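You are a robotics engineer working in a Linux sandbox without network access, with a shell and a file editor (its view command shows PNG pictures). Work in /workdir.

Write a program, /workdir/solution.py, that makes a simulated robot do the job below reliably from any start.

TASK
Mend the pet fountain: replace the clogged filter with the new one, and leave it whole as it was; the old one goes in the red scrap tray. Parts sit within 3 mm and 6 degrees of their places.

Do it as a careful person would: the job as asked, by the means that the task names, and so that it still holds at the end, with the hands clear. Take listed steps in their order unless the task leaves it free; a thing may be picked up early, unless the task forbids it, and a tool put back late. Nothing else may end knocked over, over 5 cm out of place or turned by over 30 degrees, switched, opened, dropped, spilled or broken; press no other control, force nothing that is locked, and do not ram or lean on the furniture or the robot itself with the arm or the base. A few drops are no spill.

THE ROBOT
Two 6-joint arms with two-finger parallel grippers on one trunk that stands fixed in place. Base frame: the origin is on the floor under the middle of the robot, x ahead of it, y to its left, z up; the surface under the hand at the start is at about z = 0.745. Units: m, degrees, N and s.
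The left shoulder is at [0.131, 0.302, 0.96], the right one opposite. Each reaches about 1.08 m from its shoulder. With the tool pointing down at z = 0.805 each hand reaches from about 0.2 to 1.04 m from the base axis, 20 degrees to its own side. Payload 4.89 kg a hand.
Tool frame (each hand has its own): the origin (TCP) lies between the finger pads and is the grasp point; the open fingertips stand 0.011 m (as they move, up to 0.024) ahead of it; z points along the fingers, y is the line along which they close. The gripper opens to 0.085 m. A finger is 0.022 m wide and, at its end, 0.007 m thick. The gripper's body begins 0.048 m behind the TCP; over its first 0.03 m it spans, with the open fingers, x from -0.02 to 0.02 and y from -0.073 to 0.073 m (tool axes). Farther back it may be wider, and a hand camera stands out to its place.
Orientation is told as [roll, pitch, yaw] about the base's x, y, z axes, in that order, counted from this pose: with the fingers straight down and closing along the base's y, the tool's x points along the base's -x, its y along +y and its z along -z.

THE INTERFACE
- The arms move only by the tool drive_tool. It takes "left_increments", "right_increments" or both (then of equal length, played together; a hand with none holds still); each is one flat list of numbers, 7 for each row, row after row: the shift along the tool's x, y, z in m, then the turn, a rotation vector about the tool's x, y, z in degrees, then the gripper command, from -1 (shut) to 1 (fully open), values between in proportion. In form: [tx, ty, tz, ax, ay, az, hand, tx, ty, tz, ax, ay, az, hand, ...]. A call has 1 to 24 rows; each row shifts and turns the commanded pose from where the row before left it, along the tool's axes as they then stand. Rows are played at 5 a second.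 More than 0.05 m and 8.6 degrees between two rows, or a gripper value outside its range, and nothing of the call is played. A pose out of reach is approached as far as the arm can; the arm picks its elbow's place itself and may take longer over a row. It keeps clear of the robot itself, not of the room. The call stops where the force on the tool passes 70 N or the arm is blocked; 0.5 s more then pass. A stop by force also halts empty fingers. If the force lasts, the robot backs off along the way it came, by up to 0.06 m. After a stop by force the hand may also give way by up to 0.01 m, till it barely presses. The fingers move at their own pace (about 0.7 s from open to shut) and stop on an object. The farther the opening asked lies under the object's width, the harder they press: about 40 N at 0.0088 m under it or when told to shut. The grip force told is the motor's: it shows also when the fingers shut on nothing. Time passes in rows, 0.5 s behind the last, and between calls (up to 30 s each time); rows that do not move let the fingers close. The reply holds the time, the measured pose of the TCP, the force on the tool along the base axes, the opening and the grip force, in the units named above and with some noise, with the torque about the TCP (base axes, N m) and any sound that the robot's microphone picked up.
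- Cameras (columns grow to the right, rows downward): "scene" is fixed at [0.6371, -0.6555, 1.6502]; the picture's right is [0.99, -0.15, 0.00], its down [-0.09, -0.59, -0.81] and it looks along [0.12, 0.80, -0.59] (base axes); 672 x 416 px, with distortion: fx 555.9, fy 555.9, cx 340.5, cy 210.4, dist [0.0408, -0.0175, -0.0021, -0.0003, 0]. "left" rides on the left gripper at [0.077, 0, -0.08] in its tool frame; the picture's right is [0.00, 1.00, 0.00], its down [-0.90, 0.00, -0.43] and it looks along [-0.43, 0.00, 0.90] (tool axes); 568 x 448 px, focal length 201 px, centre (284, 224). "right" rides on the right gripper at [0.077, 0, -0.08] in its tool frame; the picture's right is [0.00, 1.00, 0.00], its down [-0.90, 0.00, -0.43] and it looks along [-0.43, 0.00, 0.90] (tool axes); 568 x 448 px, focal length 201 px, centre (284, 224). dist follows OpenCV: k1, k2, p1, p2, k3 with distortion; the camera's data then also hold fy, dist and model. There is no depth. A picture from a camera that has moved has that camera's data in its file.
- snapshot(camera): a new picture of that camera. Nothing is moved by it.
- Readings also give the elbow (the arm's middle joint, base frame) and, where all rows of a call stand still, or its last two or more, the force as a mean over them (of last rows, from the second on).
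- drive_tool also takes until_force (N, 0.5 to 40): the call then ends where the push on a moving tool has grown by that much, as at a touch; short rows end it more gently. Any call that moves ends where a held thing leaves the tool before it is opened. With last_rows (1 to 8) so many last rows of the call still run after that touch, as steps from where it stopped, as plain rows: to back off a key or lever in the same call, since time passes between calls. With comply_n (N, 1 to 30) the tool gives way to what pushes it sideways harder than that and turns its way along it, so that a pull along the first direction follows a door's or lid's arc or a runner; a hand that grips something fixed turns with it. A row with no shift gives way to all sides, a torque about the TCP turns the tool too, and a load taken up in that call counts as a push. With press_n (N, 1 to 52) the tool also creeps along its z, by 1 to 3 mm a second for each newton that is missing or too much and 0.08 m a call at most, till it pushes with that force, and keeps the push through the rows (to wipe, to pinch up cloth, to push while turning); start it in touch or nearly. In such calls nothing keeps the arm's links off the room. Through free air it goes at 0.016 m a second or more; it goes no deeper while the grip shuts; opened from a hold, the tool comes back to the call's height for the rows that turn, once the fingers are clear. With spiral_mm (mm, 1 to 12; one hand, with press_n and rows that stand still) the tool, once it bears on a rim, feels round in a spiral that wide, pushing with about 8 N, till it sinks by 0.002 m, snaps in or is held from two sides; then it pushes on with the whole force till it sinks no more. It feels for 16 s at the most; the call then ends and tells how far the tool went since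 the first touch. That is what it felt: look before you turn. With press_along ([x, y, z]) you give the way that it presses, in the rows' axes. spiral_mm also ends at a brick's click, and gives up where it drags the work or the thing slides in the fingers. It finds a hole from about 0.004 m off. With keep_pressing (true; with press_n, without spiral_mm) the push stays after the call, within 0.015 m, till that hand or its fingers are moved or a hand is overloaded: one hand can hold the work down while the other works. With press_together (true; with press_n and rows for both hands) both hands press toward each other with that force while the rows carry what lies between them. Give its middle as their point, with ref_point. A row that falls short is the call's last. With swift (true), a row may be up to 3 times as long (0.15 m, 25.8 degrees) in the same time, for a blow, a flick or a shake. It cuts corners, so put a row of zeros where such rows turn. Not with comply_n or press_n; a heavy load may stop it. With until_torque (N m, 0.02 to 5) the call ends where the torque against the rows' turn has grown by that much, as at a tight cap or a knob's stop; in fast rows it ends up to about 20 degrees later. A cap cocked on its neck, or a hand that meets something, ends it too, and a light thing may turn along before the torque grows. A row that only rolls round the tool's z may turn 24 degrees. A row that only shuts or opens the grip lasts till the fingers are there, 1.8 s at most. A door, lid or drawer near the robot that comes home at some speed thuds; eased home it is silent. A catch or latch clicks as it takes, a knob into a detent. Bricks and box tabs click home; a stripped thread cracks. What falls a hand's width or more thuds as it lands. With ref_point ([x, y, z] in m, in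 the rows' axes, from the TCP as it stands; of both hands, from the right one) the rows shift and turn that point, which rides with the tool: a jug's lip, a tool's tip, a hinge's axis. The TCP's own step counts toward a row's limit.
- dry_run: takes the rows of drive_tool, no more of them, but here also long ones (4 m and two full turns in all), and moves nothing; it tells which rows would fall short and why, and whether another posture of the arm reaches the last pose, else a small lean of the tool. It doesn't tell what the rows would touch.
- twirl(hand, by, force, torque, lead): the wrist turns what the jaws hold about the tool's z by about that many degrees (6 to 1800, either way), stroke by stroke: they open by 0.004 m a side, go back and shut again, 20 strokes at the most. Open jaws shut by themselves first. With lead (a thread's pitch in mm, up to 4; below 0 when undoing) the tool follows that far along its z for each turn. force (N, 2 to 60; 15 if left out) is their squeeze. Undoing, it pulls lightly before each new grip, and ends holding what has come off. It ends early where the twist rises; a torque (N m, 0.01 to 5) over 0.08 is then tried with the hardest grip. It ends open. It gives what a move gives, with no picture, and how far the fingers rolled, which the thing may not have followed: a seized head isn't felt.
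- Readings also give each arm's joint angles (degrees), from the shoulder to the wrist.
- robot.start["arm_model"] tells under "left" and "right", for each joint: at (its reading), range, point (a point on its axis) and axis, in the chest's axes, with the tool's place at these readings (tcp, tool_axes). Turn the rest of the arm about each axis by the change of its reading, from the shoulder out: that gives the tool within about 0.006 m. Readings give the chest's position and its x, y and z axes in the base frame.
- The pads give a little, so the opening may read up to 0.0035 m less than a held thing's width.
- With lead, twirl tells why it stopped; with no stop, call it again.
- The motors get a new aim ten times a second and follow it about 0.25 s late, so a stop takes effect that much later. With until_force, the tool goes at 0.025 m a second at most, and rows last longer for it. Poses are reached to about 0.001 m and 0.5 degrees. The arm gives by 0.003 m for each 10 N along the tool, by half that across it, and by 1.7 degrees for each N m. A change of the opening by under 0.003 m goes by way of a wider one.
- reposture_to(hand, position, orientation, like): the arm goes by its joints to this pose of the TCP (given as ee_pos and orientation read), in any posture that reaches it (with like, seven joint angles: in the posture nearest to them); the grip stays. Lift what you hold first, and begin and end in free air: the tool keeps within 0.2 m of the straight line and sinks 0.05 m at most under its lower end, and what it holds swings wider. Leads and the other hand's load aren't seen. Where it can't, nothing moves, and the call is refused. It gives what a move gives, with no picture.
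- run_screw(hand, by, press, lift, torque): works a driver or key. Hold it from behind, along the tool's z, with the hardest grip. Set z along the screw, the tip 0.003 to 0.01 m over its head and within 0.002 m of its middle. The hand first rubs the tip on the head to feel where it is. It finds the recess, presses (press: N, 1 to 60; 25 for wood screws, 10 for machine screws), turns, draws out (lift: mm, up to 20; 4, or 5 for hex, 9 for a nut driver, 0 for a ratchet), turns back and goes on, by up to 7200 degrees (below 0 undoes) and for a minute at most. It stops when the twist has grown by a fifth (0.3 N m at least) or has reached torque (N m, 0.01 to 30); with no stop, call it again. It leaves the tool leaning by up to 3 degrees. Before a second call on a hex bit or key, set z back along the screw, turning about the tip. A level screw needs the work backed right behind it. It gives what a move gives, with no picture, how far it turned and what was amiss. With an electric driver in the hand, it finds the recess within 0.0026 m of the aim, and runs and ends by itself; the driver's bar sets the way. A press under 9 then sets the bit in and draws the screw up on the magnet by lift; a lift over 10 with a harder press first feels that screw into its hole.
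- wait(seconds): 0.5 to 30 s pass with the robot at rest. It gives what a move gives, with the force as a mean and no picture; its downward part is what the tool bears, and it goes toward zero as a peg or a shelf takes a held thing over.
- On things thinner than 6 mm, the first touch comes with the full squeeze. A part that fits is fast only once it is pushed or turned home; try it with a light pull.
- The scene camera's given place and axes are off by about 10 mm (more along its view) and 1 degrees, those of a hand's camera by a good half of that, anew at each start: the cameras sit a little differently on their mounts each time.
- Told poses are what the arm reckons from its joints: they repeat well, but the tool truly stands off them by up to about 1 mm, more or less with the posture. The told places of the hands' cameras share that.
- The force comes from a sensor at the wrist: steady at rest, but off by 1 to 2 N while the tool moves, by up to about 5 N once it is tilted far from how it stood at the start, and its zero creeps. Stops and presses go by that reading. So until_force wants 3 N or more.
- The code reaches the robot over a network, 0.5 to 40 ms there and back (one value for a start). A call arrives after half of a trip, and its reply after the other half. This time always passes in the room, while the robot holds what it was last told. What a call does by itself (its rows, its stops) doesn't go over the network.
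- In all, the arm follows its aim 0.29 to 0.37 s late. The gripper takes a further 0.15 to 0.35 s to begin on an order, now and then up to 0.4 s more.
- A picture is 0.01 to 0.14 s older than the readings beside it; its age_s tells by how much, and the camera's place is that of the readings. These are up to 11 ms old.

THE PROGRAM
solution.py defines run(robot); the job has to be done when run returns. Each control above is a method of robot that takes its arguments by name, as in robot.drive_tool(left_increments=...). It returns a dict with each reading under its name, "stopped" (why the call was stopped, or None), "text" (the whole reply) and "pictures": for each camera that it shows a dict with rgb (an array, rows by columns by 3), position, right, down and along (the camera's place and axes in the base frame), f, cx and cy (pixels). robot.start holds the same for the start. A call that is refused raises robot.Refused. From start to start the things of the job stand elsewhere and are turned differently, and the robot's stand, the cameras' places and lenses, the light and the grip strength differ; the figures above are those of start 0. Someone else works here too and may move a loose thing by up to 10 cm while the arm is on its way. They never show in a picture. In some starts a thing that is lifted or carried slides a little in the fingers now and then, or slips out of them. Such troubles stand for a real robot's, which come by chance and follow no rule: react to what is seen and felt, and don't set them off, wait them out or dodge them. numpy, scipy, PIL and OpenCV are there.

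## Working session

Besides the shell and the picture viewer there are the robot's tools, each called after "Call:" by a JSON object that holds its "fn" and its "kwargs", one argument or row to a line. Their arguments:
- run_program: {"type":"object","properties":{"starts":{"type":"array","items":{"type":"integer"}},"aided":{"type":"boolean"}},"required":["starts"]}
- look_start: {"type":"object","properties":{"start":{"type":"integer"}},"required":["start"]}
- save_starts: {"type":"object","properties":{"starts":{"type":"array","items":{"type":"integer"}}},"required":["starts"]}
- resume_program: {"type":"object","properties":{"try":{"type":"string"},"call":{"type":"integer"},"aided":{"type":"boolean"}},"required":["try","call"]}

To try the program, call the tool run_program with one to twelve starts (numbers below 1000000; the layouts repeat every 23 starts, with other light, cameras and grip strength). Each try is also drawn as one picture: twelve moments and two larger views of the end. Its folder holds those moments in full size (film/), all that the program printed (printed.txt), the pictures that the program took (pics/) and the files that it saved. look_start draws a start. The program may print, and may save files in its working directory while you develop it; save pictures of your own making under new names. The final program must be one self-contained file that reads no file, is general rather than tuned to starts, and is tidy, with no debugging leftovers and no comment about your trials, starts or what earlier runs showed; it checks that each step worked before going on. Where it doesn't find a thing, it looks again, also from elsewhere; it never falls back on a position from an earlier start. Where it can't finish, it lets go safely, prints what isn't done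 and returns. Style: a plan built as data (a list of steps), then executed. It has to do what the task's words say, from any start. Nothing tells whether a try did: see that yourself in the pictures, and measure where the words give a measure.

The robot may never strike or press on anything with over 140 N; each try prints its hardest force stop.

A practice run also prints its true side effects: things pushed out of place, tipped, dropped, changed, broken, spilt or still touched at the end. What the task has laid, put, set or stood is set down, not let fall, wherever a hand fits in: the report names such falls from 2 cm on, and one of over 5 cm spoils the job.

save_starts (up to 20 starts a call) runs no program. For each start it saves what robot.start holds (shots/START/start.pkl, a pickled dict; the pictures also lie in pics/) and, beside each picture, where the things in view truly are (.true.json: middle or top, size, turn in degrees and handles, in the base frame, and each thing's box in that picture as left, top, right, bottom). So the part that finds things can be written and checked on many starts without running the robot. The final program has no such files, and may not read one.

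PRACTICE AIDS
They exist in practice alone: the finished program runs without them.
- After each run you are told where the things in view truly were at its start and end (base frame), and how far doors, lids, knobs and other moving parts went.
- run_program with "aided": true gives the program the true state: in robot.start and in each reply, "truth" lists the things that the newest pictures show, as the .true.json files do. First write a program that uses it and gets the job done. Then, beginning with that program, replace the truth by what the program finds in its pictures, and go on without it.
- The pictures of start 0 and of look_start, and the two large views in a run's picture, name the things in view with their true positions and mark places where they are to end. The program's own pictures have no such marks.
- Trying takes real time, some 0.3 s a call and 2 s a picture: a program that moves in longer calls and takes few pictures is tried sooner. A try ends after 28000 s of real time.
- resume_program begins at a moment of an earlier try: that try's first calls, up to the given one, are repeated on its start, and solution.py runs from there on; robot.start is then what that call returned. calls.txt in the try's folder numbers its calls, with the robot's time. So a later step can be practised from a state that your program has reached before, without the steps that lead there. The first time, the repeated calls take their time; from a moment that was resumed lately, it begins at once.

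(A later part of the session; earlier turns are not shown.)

View /workdir/my/scenes0.png

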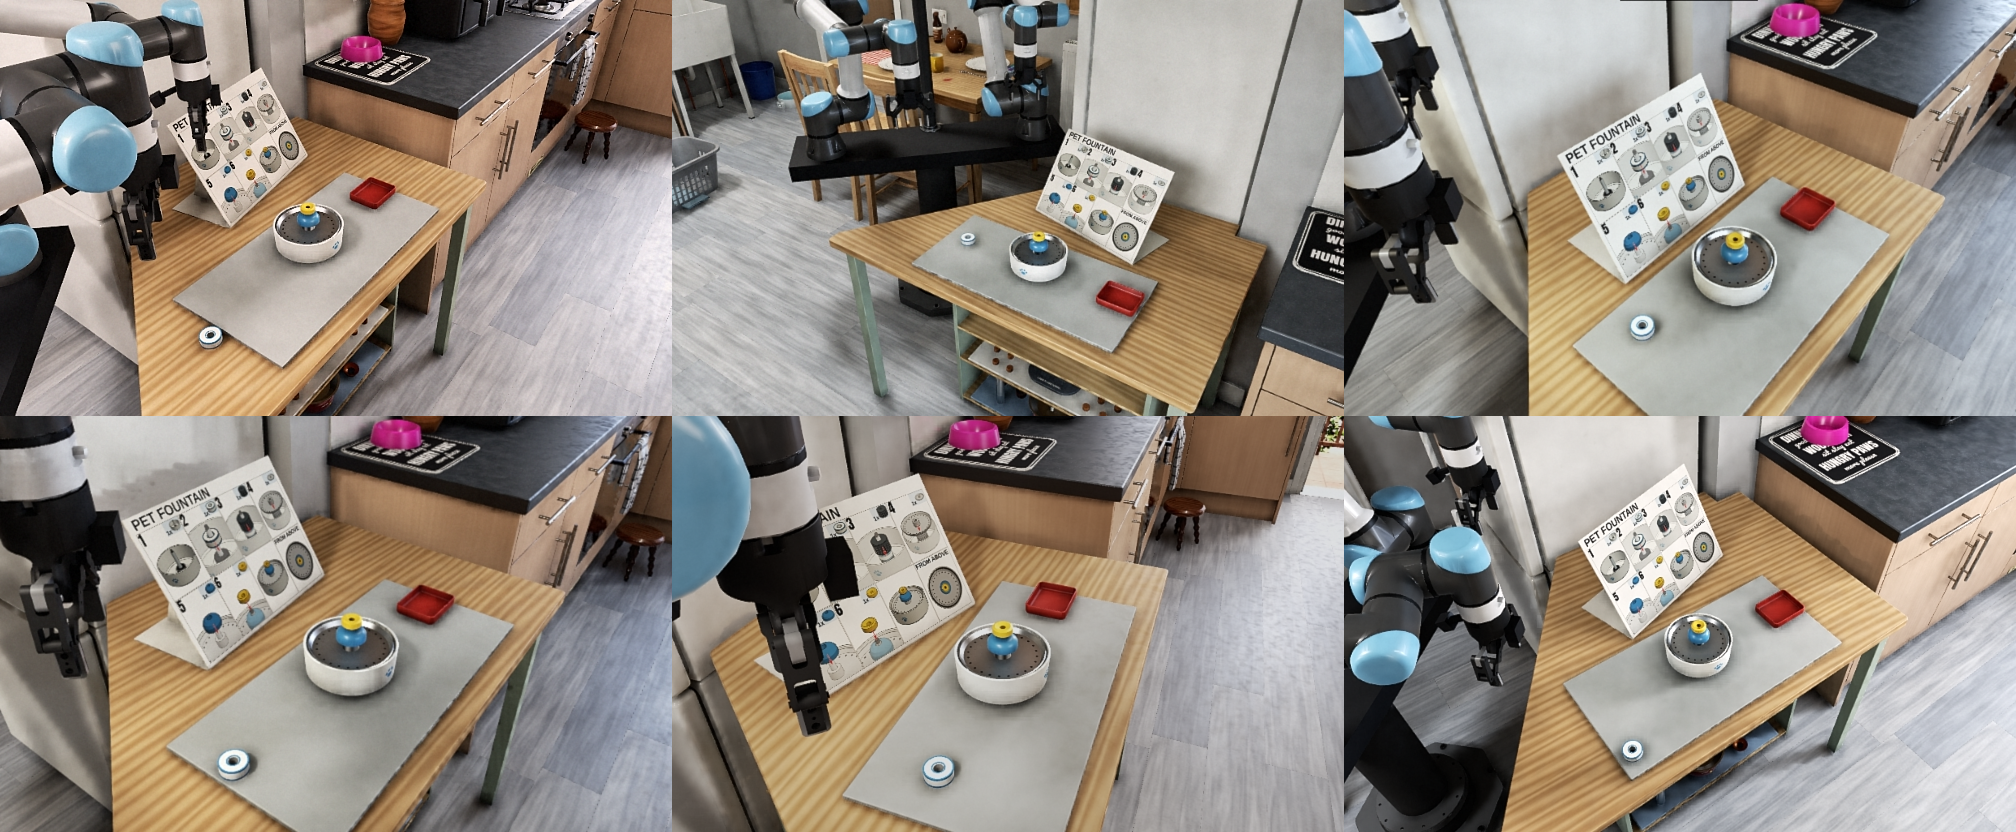

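View /workdir/my/scenes1.png

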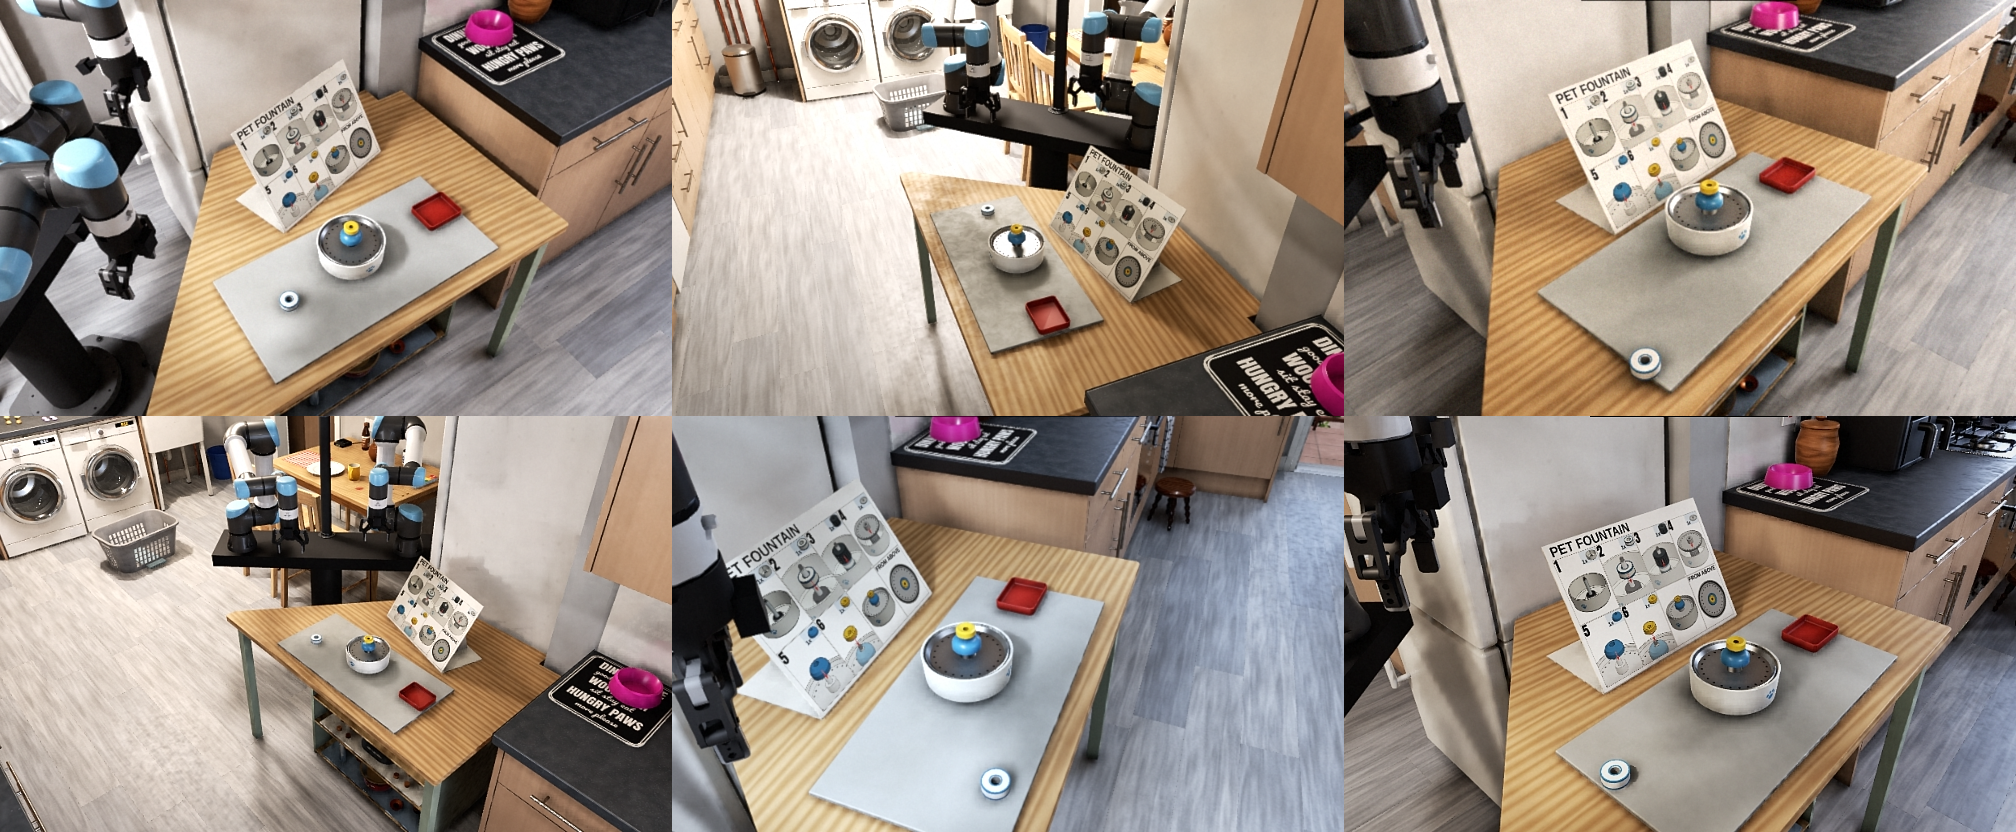

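View /workdir/my/scenes2.png

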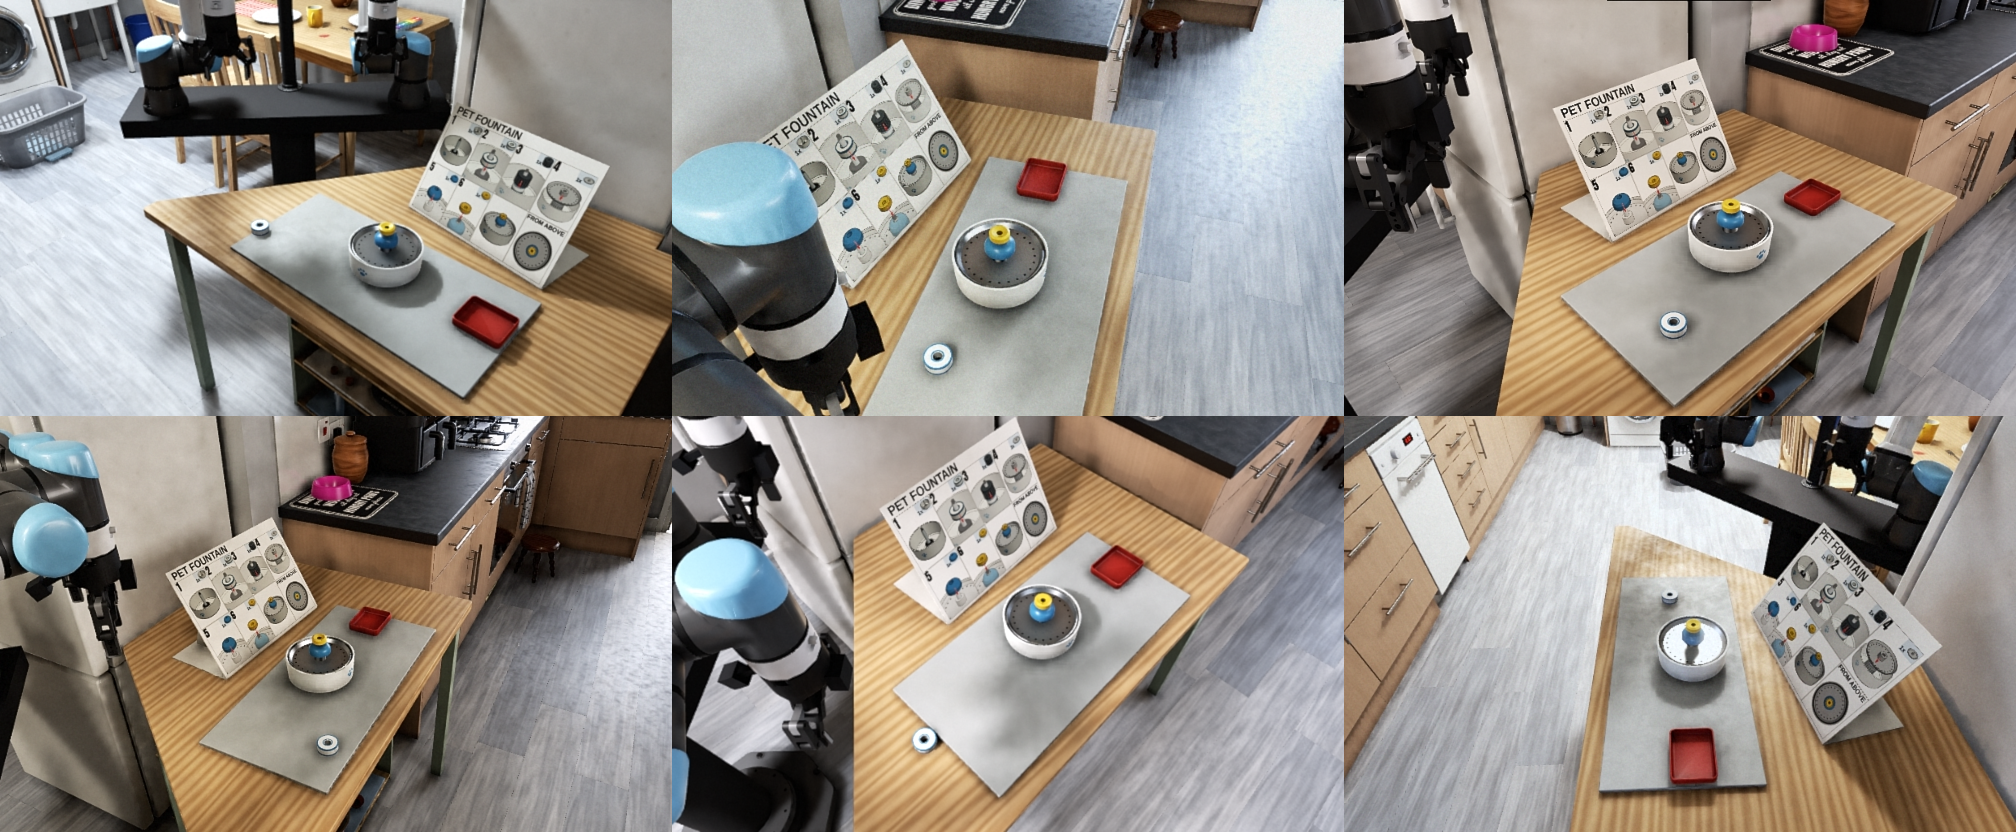

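View /workdir/my/scenes3.png

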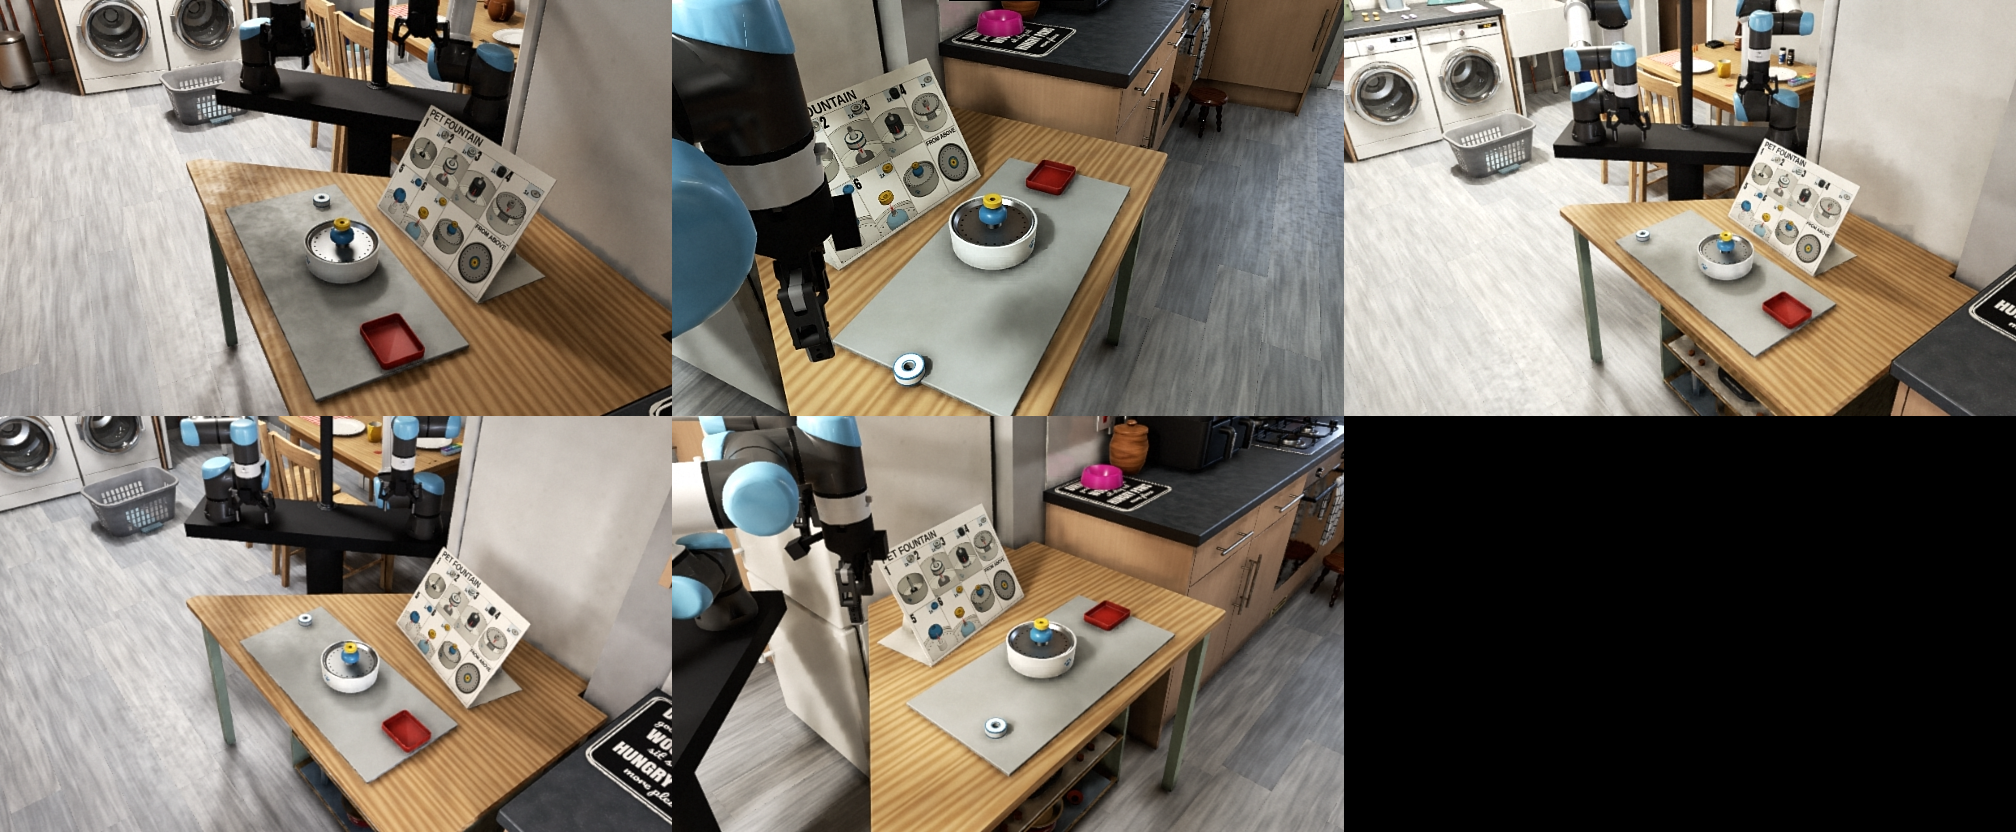

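```bash
cd /workdir; python3 -c "
from PIL import Image
import pickle
s=pickle.load(open('shots/3/start.pkl','rb'))
a=Image.fromarray(s['pictures']['scene']['rgb']).crop((110,30,410,300)).resize((1200,1080),Image.LANCZOS)
s=pickle.load(open('shots/13/start.pkl','rb'))
b=Image.fromarray(s['pictures']['scene']['rgb']).crop((140,40,390,310)).resize((1000,1080),Image.LANCZOS)
W=Image.new('RGB',(2200,1080));W.paste(a,(0,0));W.paste(b,(1200,0));W.save('my/leaf.png')
"
```

```text
(no output)
```

View /workdir/my/leaf.png

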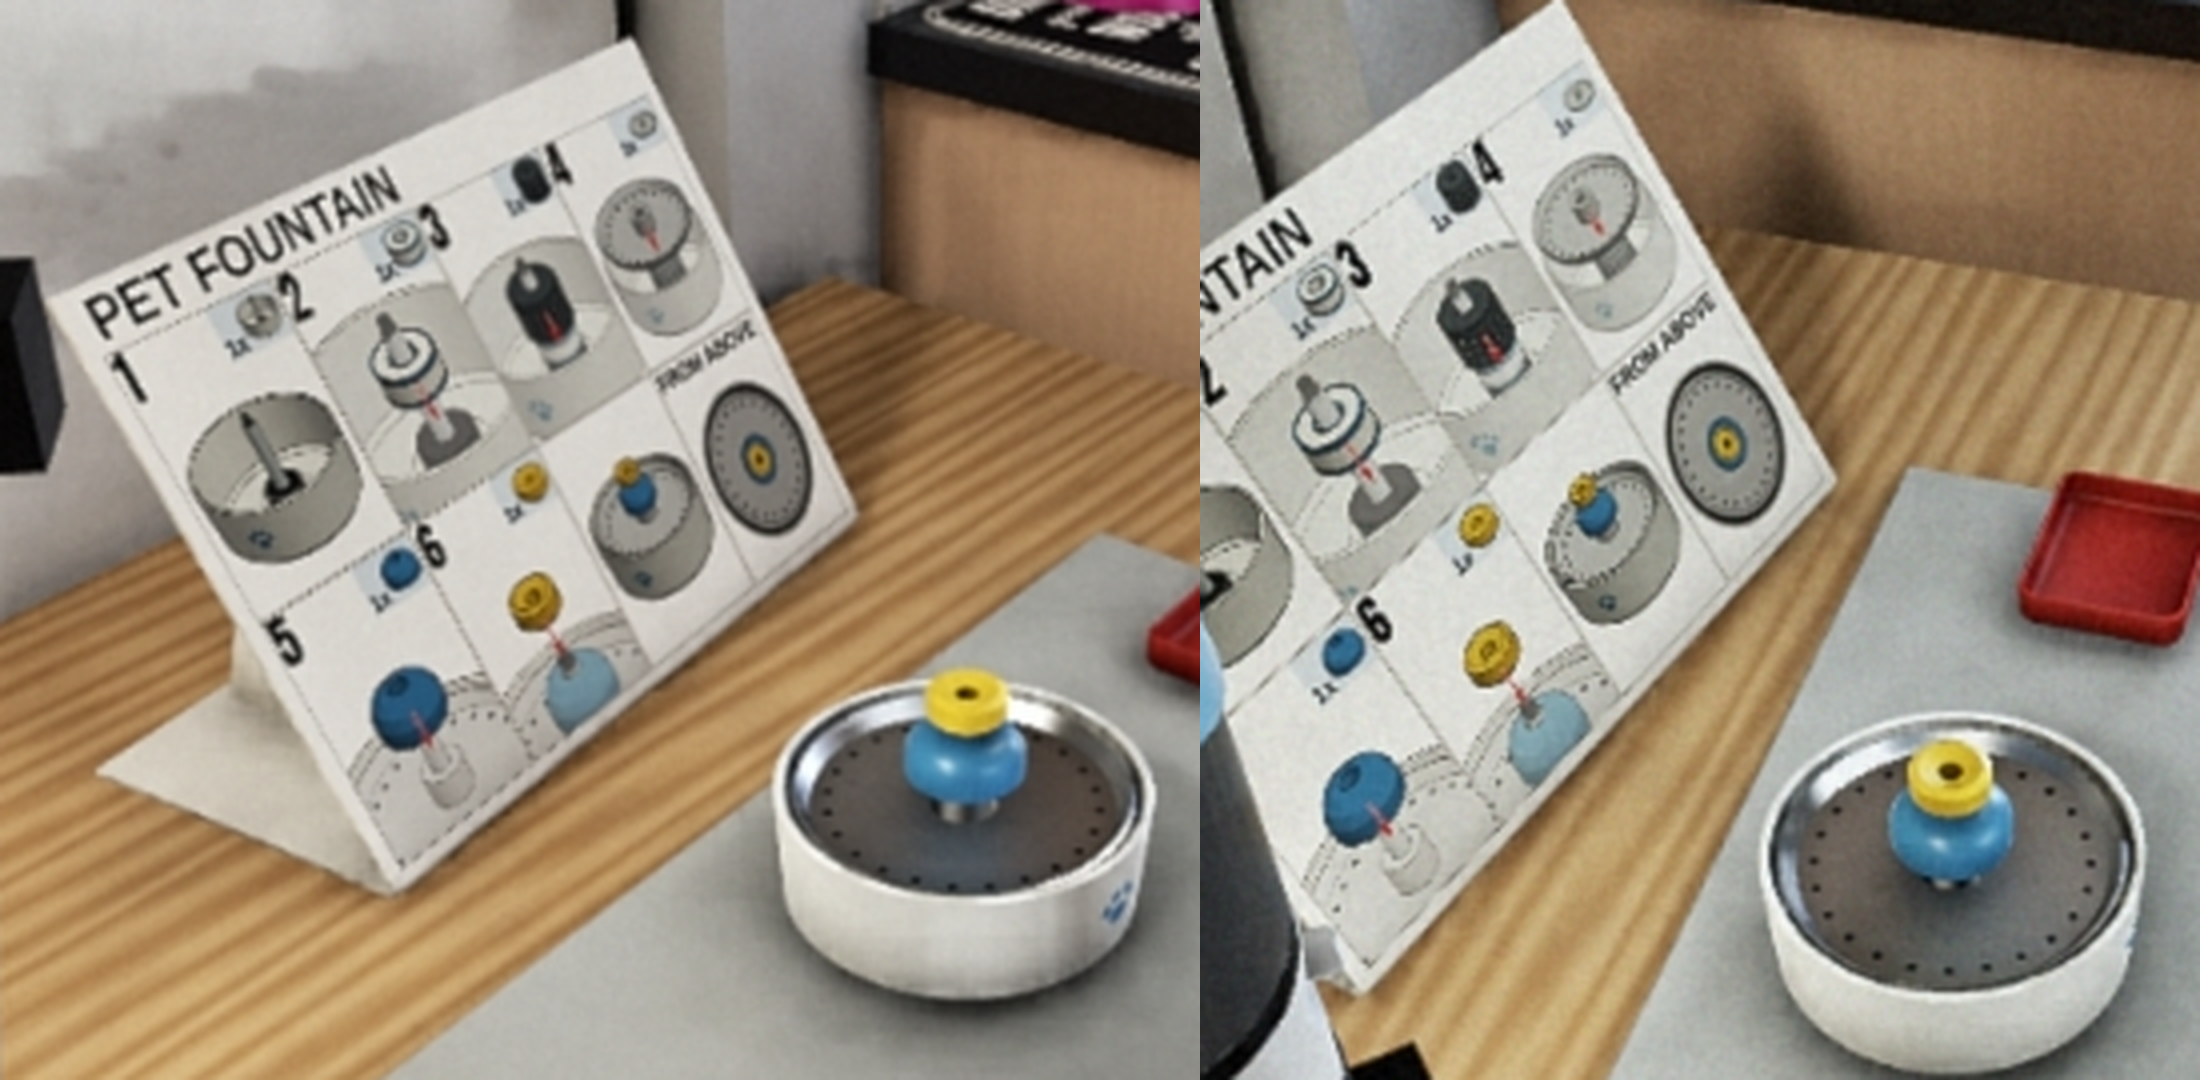

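```bash
cd /workdir; cat > lib0.py <<'E'
import numpy as np, pickle, time
from scipy.spatial.transform import Rotation as Rot
R0=np.diag([-1.,1.,-1.])
def ori(yaw=0,pitch=0,roll=0):
    return Rot.from_euler('xyz',[roll,pitch,yaw],degrees=True).as_matrix()@R0
class Arm:
    def __init__(s,robot,side='left'):
        s.r=robot; s.side=side; s.last=robot.start; s.g=1.0; s.sync(); s.log=[]
    def sync(s):
        s.p,s.R=s.meas()
    def meas(s):
        o=s.last[s.side+'_orientation']
        return np.array(s.last[s.side+'_ee_pos']),Rot.from_euler('xyz',o,degrees=True).as_matrix()@R0
    def rows(s,way,step=0.04,turn=7.5):
        p,R=s.p.copy(),s.R.copy(); out=[]
        for q,Q in way:
            q=np.array(q,float); Q=R if Q is None else Q
            rv=Rot.from_matrix(R.T@Q).as_rotvec()
            n=max(1,int(np.ceil(max(np.linalg.norm(q-p)/step,np.degrees(np.linalg.norm(rv))/turn))))
            d=(q-p)/n; dR=Rot.from_rotvec(rv/n).as_matrix()
            for i in range(n):
                out.append(list(R.T@d)+list(np.degrees(rv/n))+[s.g]); R=R@dR
            p=q
        return out,p,R
    def call(s,rows,**k):
        s.last=s.r.drive_tool(**{s.side+'_increments':[float(v) for r in rows for v in r]},**k); return s.last
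    def go(s,q,Q=None,step=0.04,turn=7.5,tag='',**k):
        s.sync()
        rows,p,R=s.rows([(q,Q)],step,turn)
        for i in range(0,len(rows),24):
            r=s.call(rows[i:i+24],**k)
            if r['stopped']: break
        s.show(tag+' aim %s'%np.round(q,4)); return r
    def grip(s,w,n=1,tag='',**k):
        s.g=float(np.clip(w/0.0425-1,-1,1)); r=s.call([[0]*6+[s.g]]*n,**k); s.show(tag+' grip %.4f'%w); return r
    def show(s,tag):
        r=s.last; a=s.side
        print('%6.1f'%r['clock'],tag,'->',r[a+'_ee_pos'],r[a+'_orientation'],'F',r[a+'_force'],'T',r[a+'_wrist_torque'],'w',r[a+'_width'],r[a+'_finger_force'],'stop',r['stopped'],'pics',list(r.get('pictures',{})), [k for k in r if 'sound' in k and r[k]] )
    def snap(s,cam=None,name=''):
        cam=cam or s.side
        r=s.r.snapshot(camera=cam)
        s.log.append(dict(name=name,cam=cam,reply={k:v for k,v in r.items()}))
        pickle.dump(s.log,open('log.pkl','wb'))
        return r
    def truth(s,r):
        for t in r.get('truth',[]): print('     ',t)
E
cat > exp.py <<'E'
def run(robot):
    a=Arm(robot)
    T={t['name']:t for t in robot.start['truth']}
    c=np.array(T['yellow spout']['centre'])
    print(robot.start['truth'])
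    r=a.go([a.p[0],a.p[1],1.1],ori(0))
    print(r['text']); print(r.keys())
    a.go([c[0]-0.15,c[1]-0.1,1.1],ori(0))
    a.go([c[0]-0.05,c[1],1.0],ori(0)); a.truth(a.snap(name='hi'))
    a.go([c[0],c[1],0.92],ori(0)); a.snap(name='mid')
    a.go([c[0],c[1],0.89],ori(0)); a.snap(name='lo')
    a.go([c[0],c[1],0.89],ori(-45)); a.snap(name='lo-45')
    a.go([c[0],c[1],0.89],ori(-90)); a.snap(name='lo-90')
    a.go([c[0],c[1],0.89],ori(45)); a.snap(name='lo45')
    a.go([c[0],c[1],0.89],ori(0))
    a.go([c[0],c[1],0.868],ori(0),step=0.01); a.snap(name='at')
    for w in (0.07,0.06,0.05,0.04):
        a.grip(w); a.snap(name='w%g'%w)
    r=a.grip(0.03); print(r['text']); a.truth(a.snap(name='held'))
    r=a.go([c[0],c[1],0.91],ori(0),step=0.005,until_force=20); print(r['text']); a.truth(a.snap(name='lifted'))
    a.snap('scene')
E
cat lib0.py exp.py > solution.py
```

```text
(no output)
```

Call:
{"fn": "run_program", "kwargs": {
  "starts": [3],
  "aided": true
}}

```text
start 3: the program ran to its end; ended at 29 s after 30 calls; force stops 0; side effects: pet spout is still touched; picture: runs/003_start3/film.png
truly, at the start (base frame, m): new filter middle [0.667, 0.024, 0.764], turned -165.0 degrees; drinking disc middle [0.884, 0.234, 0.815], turned 45.0 degrees; blue fountain dome middle [0.884, 0.234, 0.837], turned 45.0 degrees; yellow spout middle [0.884, 0.234, 0.86], turned 45.0 degrees; pet scrap top [1.085, 0.414, 0.759], turned 45.0 degrees
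truly, at the end (base frame, m): new filter middle [0.667, 0.024, 0.764], turned -165.0 degrees; drinking disc middle [0.884, 0.234, 0.815], turned 45.0 degrees; blue fountain dome middle [0.884, 0.234, 0.837], turned 45.0 degrees; yellow spout middle [0.884, 0.234, 0.902], turned 45.0 degrees; pet scrap top [1.085, 0.414, 0.759], turned 45.0 degrees; pet fountain bowl middle [0.884, 0.234, 0.807], turned 45.0 degrees; grey pet board middle [0.909, 0.209, 0.75], turned 45.0 degrees; red scrap tray middle [1.085, 0.414, 0.766], turned 45.0 degrees; pet fountain leaflet middle [0.684, 0.5, 0.878], turned 51.0 degrees
     {'name': 'red scrap tray', 'centre': [1.085, 0.414, 0.766], 'size': [0.11, 0.09, 0.022], 'yaw': 45.0, 'tilt': 0, 'foot_top_z': [0.755, 0.777]}
      {'name': 'pet fountain leaflet', 'centre': [0.684, 0.5, 0.878], 'size': [0.42, 0.193, 0.265], 'yaw': 51.0, 'tilt': 0, 'foot_top_z': [0.745, 1.01]}
  28.9  aim [0.884 0.234 0.91 ] -> [0.8839, 0.2341, 0.9101] [-0.1, 0.0, -0.1] F [-0.6, -0.1, -0.8] T [0.02, -0.06, 0.0] w 0.0345 18.5 stop None pics [] []
clock: 28.9
left_ee_pos: [0.8839, 0.2341, 0.9101]
left_orientation: [-0.1, 0.0, -0.1]
left_force: [-0.6, -0.1, -0.8]
left_wrist_torque: [0.02, -0.06, 0.0]
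left_width: 0.0345
left_finger_force: 18.5
left_joint angles: [3.6, 54.4, 0.0, 43.7, 98.1, 89.9, 3.4]
left_elbow: [0.404, 0.392, 1.207]
right_ee_pos: [0.553, -0.0914, 1.0933]
right_orientation: [0.1, 0.0, 0.1]
right_force: [-0.1, 0.1, -0.2]
right_wrist_torque: [0.0, -0.02, 0.0]
right_width: 0.0853
right_finger_force: 0.1
right_joint angles: [20.6, 11.8, 0.0, 84.1, 96.0, 89.9, 20.5]
right_elbow: [0.1391, -0.3828, 1.376]
left joints allow a turn about the tool's z of: [170.0, -170.0]
chest position: [0.0001, 0.0001, 0.96]
chest axes: [[1.0, 0.0, 0.0], [0.0, 1.0, 0.0], [0.0, 0.0, 1.0]]
      {'name': 'new filter', 'centre': [0.667, 0.024, 0.764], 'size': [0.046, 0.046, 0.018], 'yaw': -165.0, 'tilt': 0, 'foot_top_z': [0.755, 0.773]}
      {'name': 'drinking disc', 'centre': [0.884, 0.234, 0.815], 'size': [0.156, 0.156, 0.022], 'yaw': 45.0, 'tilt': 0, 'foot_top_z': [0.804, 0.826]}
      {'name': 'blue fountain dome', 'centre': [0.884, 0.234, 0.837], 'size': [0.054, 0.054, 0.023], 'yaw': 45.0, 'tilt': 0, 'foot_top_z': [0.826, 0.849]}
      {'name': 'yellow spout', 'centre': [0.884, 0.234, 0.902], 'size': [0.036, 0.036, 0.017], 'yaw': 45.0, 'tilt': 0, 'foot_top_z': [0.893, 0.91]}
      {'name': 'pet scrap', 'top': [1.085, 0.414, 0.759], 'size': [0.104, 0.084], 'yaw': 45.0}
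      {'name': 'pet fountain bowl', 'centre': [0.884, 0.234, 0.807], 'size': [0.173, 0.173, 0.105], 'yaw': 45.0, 'tilt': 0, 'foot_top_z': [0.755, 0.86]}
      {'name': 'grey pet board', 'centre': [0.909, 0.209, 0.75], 'size': [0.66, 0.32, 0.01], 'yaw': 45.0, 'tilt': 0, 'foot_top_z': [0.745, 0.755]}
      {'name': 'red scrap tray', 'centre': [1.085, 0.414, 0.766], 'size': [0.11, 0.09, 0.022], 'yaw': 45.0, 'tilt': 0, 'foot_top_z': [0.755, 0.777]}
      {'name': 'pet fountain leaflet', 'centre': [0.684, 0.5, 0.878], 'size': [0.42, 0.193, 0.265], 'yaw': 51.0, 'tilt': 0, 'foot_top_z': [0.745, 1.01]}
```

```bash
cd /workdir; ls runs/003_start3 runs/003_start3/pics; grep -v "^      {" runs/003_start3/printed.txt | cut -c1-700 | head -70; cat runs/003_start3/calls.txt | head -20
```

```text
runs/003_start3:
calls.txt
film
film.png
log.pkl
pics
printed.txt
solution.py

runs/003_start3/pics:
000_left.json
000_left.png
000_right.json
000_right.png
000_scene.json
000_scene.png
005_left.json
005_left.png
007_left.json
007_left.png
009_left.json
009_left.png
011_left.json
011_left.png
014_left.json
014_left.png
016_left.json
016_left.png
020_left.json
020_left.png
022_left.json
022_left.png
024_left.json
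024_left.png
027_left.json
027_left.png
029_left.json
029_left.png
031_left.json
031_left.png
034_left.json
034_left.png
035_scene.json
035_scene.png
[{'name': 'new filter', 'centre': [0.667, 0.024, 0.764], 'size': [0.046, 0.046, 0.018], 'yaw': -165.0, 'tilt': 0, 'foot_top_z': [0.755, 0.773]}, {'name': 'drinking disc', 'centre': [0.884, 0.234, 0.815], 'size': [0.156, 0.156, 0.022], 'yaw': 45.0, 'tilt': 0, 'foot_top_z': [0.804, 0.826]}, {'name': 'blue fountain dome', 'centre': [0.884, 0.234, 0.837], 'size': [0.054, 0.054, 0.023], 'yaw': 45.0, 'tilt': 0, 'foot_top_z': [0.826, 0.849]}, {'name': 'yellow spout', 'centre': [0.884, 0.234, 0.86], 'size': [0.036, 0.036, 0.017], 'yaw': 45.0, 'tilt': 0, 'foot_top_z': [0.852, 0.869]}, {'name': 'pet scrap', 'top': [1.085, 0.414, 0.759], 'size': [0.104, 0.084], 'yaw': 45.0}]
   1.6  aim [0.3514 0.3191 1.1   ] -> [0.3515, 0.3188, 1.1002] [0.0, 0.1, 0.2] F [0.8, 0.2, -0.7] T [-0.03, 0.12, 0.01] w 0.0853 0.1 stop None pics [] []
clock: 1.6
left_ee_pos: [0.3515, 0.3188, 1.1002]
left_orientation: [0.0, 0.1, 0.2]
left_force: [0.8, 0.2, -0.7]
left_wrist_torque: [-0.03, 0.12, 0.01]
left_width: 0.0853
left_finger_force: 0.1
left_joint angles: [-6.6, -30.2, 0.0, 118.0, 87.8, 90.0, -6.4]
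left_elbow: [-0.1508, 0.3889, 1.3269]
right_ee_pos: [0.5531, -0.0914, 1.0933]
right_orientation: [0.1, 0.0, 0.1]
right_force: [-0.1, 0.1, -0.5]
right_wrist_torque: [-0.01, -0.01, 0.0]
right_width: 0.0853
right_finger_force: 0.0
right_joint angles: [20.6, 11.8, 0.0, 84.1, 96.0, 89.9, 20.5]
right_elbow: [0.1391, -0.3828, 1.376]
left joints allow a turn about the tool's z of: [160.0, -180.0]
chest position: [0.0001, 0.0001, 0.96]
chest axes: [[1.0, 0.0, 0.0], [0.0, 1.0, 0.0], [0.0, 0.0, 1.0]]
dict_keys(['stopped', 'text', 'clock', 'left_ee_pos', 'left_orientation', 'left_force', 'left_wrist_torque', 'left_width', 'left_finger_force', 'left_joint angles', 'left_elbow', 'right_ee_pos', 'right_orientation', 'right_force', 'right_wrist_torque', 'right_width', 'right_finger_force', 'right_joint angles', 'right_elbow', "left joints allow a turn about the tool's z of", 'chest position', 'chest axes', 'truth', 'pictures'])
   4.6  aim [0.734 0.134 1.1  ] -> [0.7331, 0.1325, 1.1001] [0.0, -0.1, -0.2] F [0.2, 0.3, -0.2] T [-0.03, 0.04, 0.02] w 0.0853 0.1 stop None pics [] []
   6.3  aim [0.834 0.234 1.   ] -> [0.8341, 0.2339, 1.0002] [-0.1, 0.0, -0.2] F [0.7, 0.3, 0.4] T [-0.04, 0.08, -0.02] w 0.0853 0.1 stop None pics [] []
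   7.6  aim [0.884 0.234 0.92 ] -> [0.884, 0.234, 0.9204] [-0.1, 0.1, 0.3] F [-0.6, 0.4, 0.3] T [-0.05, -0.07, 0.01] w 0.0853 0.1 stop None pics [] []
   8.5  aim [0.884 0.234 0.89 ] -> [0.8838, 0.2341, 0.8908] [0.5, 0.0, -0.2] F [0.0, 0.4, 0.5] T [-0.05, 0.0, 0.03] w 0.0853 0.1 stop None pics [] []
  10.4  aim [0.884 0.234 0.89 ] -> [0.8842, 0.2344, 0.8897] [-0.2, -0.2, -45.0] F [-0.1, 0.4, 0.2] T [-0.06, 0.01, 0.02] w 0.0853 0.1 stop None pics [] []
  12.4  aim [0.884 0.234 0.89 ] -> [0.8838, 0.2343, 0.8892] [0.0, 0.0, -90.0] F [-0.2, 0.4, -0.3] T [-0.05, -0.01, 0.0] w 0.0853 0.1 stop None pics [] []
  16.8  aim [0.884 0.234 0.89 ] -> [0.8839, 0.2343, 0.8896] [0.0, 0.0, 44.8] F [0.2, -0.3, 0.0] T [0.07, 0.04, 0.01] w 0.0853 0.0 stop None pics [] []
  18.6  aim [0.884 0.234 0.89 ] -> [0.8839, 0.2341, 0.8899] [-0.1, 0.0, 0.3] F [-0.2, 0.6, 0.3] T [-0.08, -0.02, 0.01] w 0.0853 0.0 stop None pics [] []
  19.9  aim [0.884 0.234 0.868] -> [0.8839, 0.2341, 0.8679] [-0.1, 0.0, -0.1] F [0.1, -0.2, 0.6] T [0.04, 0.03, 0.02] w 0.0853 0.0 stop None pics [] []
  21.2  grip 0.0700 -> [0.8839, 0.2341, 0.8679] [-0.1, 0.0, -0.1] F [0.3, -0.2, 0.7] T [0.04, 0.08, 0.02] w 0.0705 0.0 stop None pics [] []
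  22.5  grip 0.0600 -> [0.8839, 0.2341, 0.8679] [-0.1, 0.0, -0.1] F [0.2, 0.2, 0.4] T [-0.02, 0.07, 0.01] w 0.0605 0.1 stop None pics [] []
  23.8  grip 0.0500 -> [0.8839, 0.2341, 0.8679] [-0.1, 0.0, -0.1] F [0.2, 0.3, 0.7] T [-0.04, 0.06, 0.02] w 0.0505 0.0 stop None pics [] []
  25.1  grip 0.0400 -> [0.8839, 0.2341, 0.8679] [-0.1, 0.0, -0.1] F [0.0, 0.3, 0.5] T [-0.05, 0.03, 0.01] w 0.0405 0.1 stop None pics [] []
  26.4  grip 0.0300 -> [0.8838, 0.234, 0.869] [-0.1, 0.0, -0.1] F [-0.2, 0.8, 2.9] T [-0.09, 0.02, 0.01] w 0.0345 19.0 stop None pics [] []
clock: 26.4
left_ee_pos: [0.8838, 0.234, 0.869]
left_orientation: [-0.1, 0.0, -0.1]
left_force: [-0.2, 0.8, 2.9]
left_mean force: [-0.31, 0.7, 2.08]
left_wrist_torque: [-0.09, 0.02, 0.01]
left_width: 0.0345
left_finger_force: 19.0
left_joint angles: [3.6, 55.8, 0.0, 47.1, 103.0, 89.9, 3.4]
left_elbow: [0.4112, 0.3911, 1.199]
right_ee_pos: [0.553, -0.0914, 1.0933]
right_orientation: [0.1, 0.0, 0.1]
right_force: [-0.4, -0.3, -0.3]
right_mean force: [-0.58, -0.38, -0.26]
right_wrist_torque: [0.05, -0.05, -0.01]
right_width: 0.0853
right_finger_force: 0.0
right_joint angles: [20.6, 11.8, 0.0, 84.1, 96.0, 89.9, 20.5]
right_elbow: [0.1391, -0.3828, 1.376]
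left joints allow a turn about the tool's z of: [170.0, -170.0]
chest position: [-0.0, 0.0001, 0.96]
chest axes: [[1.0, 0.0, 0.0001], [0.0, 1.0, 0.0], [-0.0001, 0.0, 1.0]]
heard: pop
  28.9  aim [0.884 0.234 0.91 ] -> [0.8839, 0.2341, 0.9101] [-0.1, 0.0, -0.1] F [-0.6, -0.1, -0.8] T [0.02, -0.06, 0.0] w 0.0345 18.5 stop None pics [] []
clock: 28.9
left_ee_pos: [0.8839, 0.2341, 0.9101]
left_orientation: [-0.1, 0.0, -0.1]
left_force: [-0.6, -0.1, -0.8]
left_wrist_torque: [0.02, -0.06, 0.0]
left_width: 0.0345
left_finger_force: 18.5
left_joint angles: [3.6, 54.4, 0.0, 43.7, 98.1, 89.9, 3.4]
left_elbow: [0.404, 0.392, 1.207]
1 1.6 s drive_tool
2 4.6 s drive_tool
3 6.3 s drive_tool
4 6.3 s snapshot
5 7.6 s drive_tool
6 7.6 s snapshot
7 8.5 s drive_tool
8 8.5 s snapshot
9 10.4 s drive_tool
10 10.4 s snapshot
11 12.4 s drive_tool
12 12.4 s snapshot
13 16.8 s drive_tool
14 16.8 s snapshot
15 18.6 s drive_tool
16 19.9 s drive_tool
17 19.9 s snapshot
18 21.2 s drive_tool
19 21.2 s snapshot
20 22.5 s drive_tool
```

View /workdir/runs/003_start3/film.png

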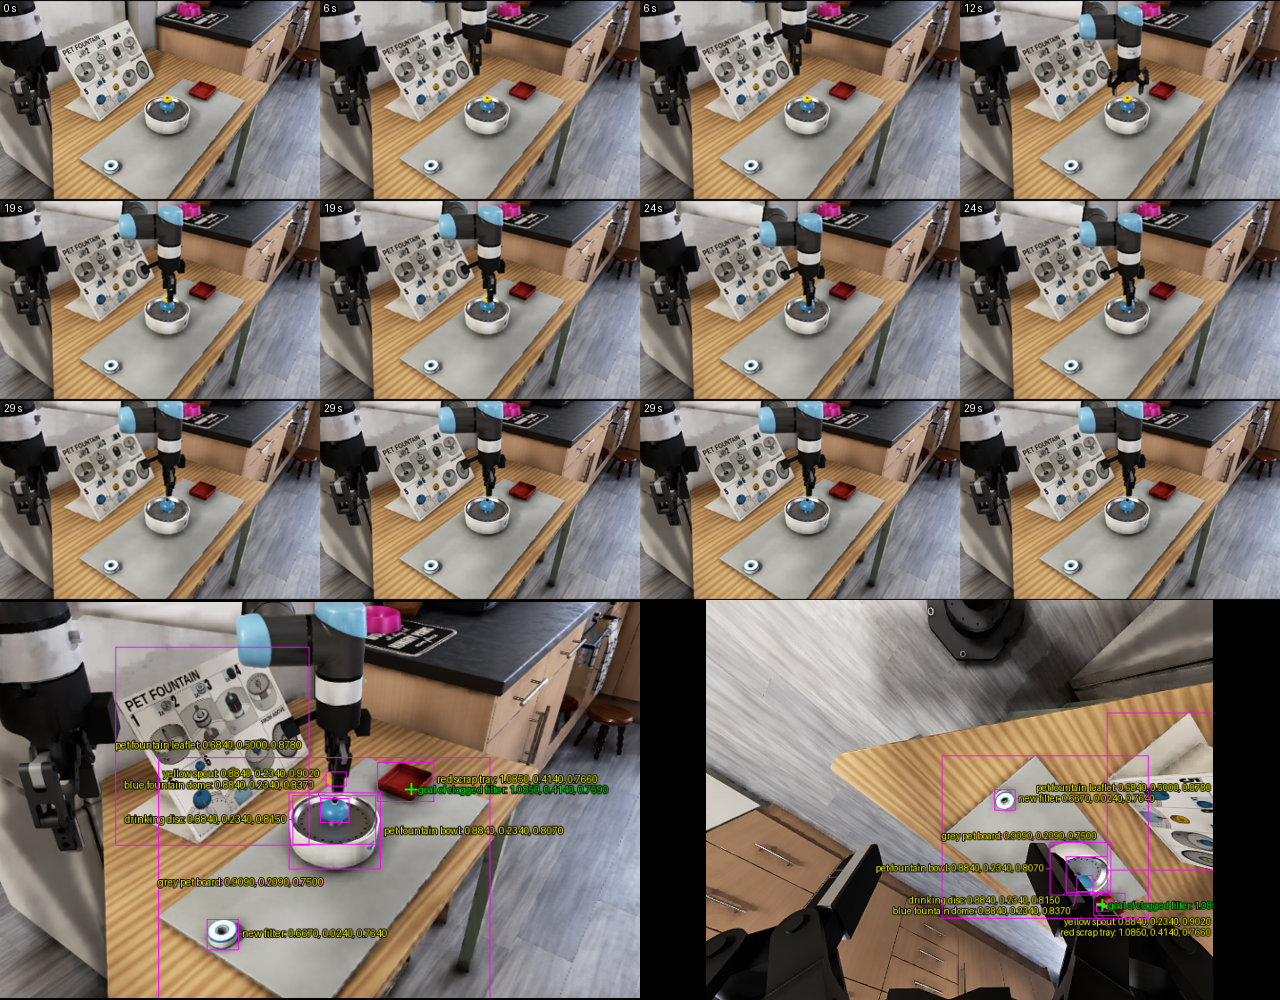

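```bash
cd /workdir; cat > mont.py <<'E'
import sys,pickle
from PIL import Image,ImageDraw
# usage: mont.py out cols scale crop(x0,y0,x1,y1 or -) files...
out,cols,sc,crop=sys.argv[1],int(sys.argv[2]),float(sys.argv[3]),sys.argv[4]
ims=[]
for f in sys.argv[5:]:
    im=Image.open(f).convert('RGB')
    if crop!='-': im=im.crop(tuple(map(int,crop.split(','))))
    im=im.resize((int(im.width*sc),int(im.height*sc)),Image.LANCZOS)
    ImageDraw.Draw(im).text((3,3),f.split('/')[-1] if 'shots' not in f else f,fill=(255,0,255))
    ims.append(im)
w=max(i.width for i in ims);h=max(i.height for i in ims)
W=Image.new('RGB',(w*cols,h*((len(ims)+cols-1)//cols)))
for k,i in enumerate(ims): W.paste(i,(w*(k%cols),h*(k//cols)))
W.save(out)
E
P=runs/003_start3/pics; python3 mont.py my/m.png 3 1.1 - $P/005_left.png $P/007_left.png $P/009_left.png $P/014_left.png $P/031_left.png $P/034_left.png
```

```text
(no output)
```

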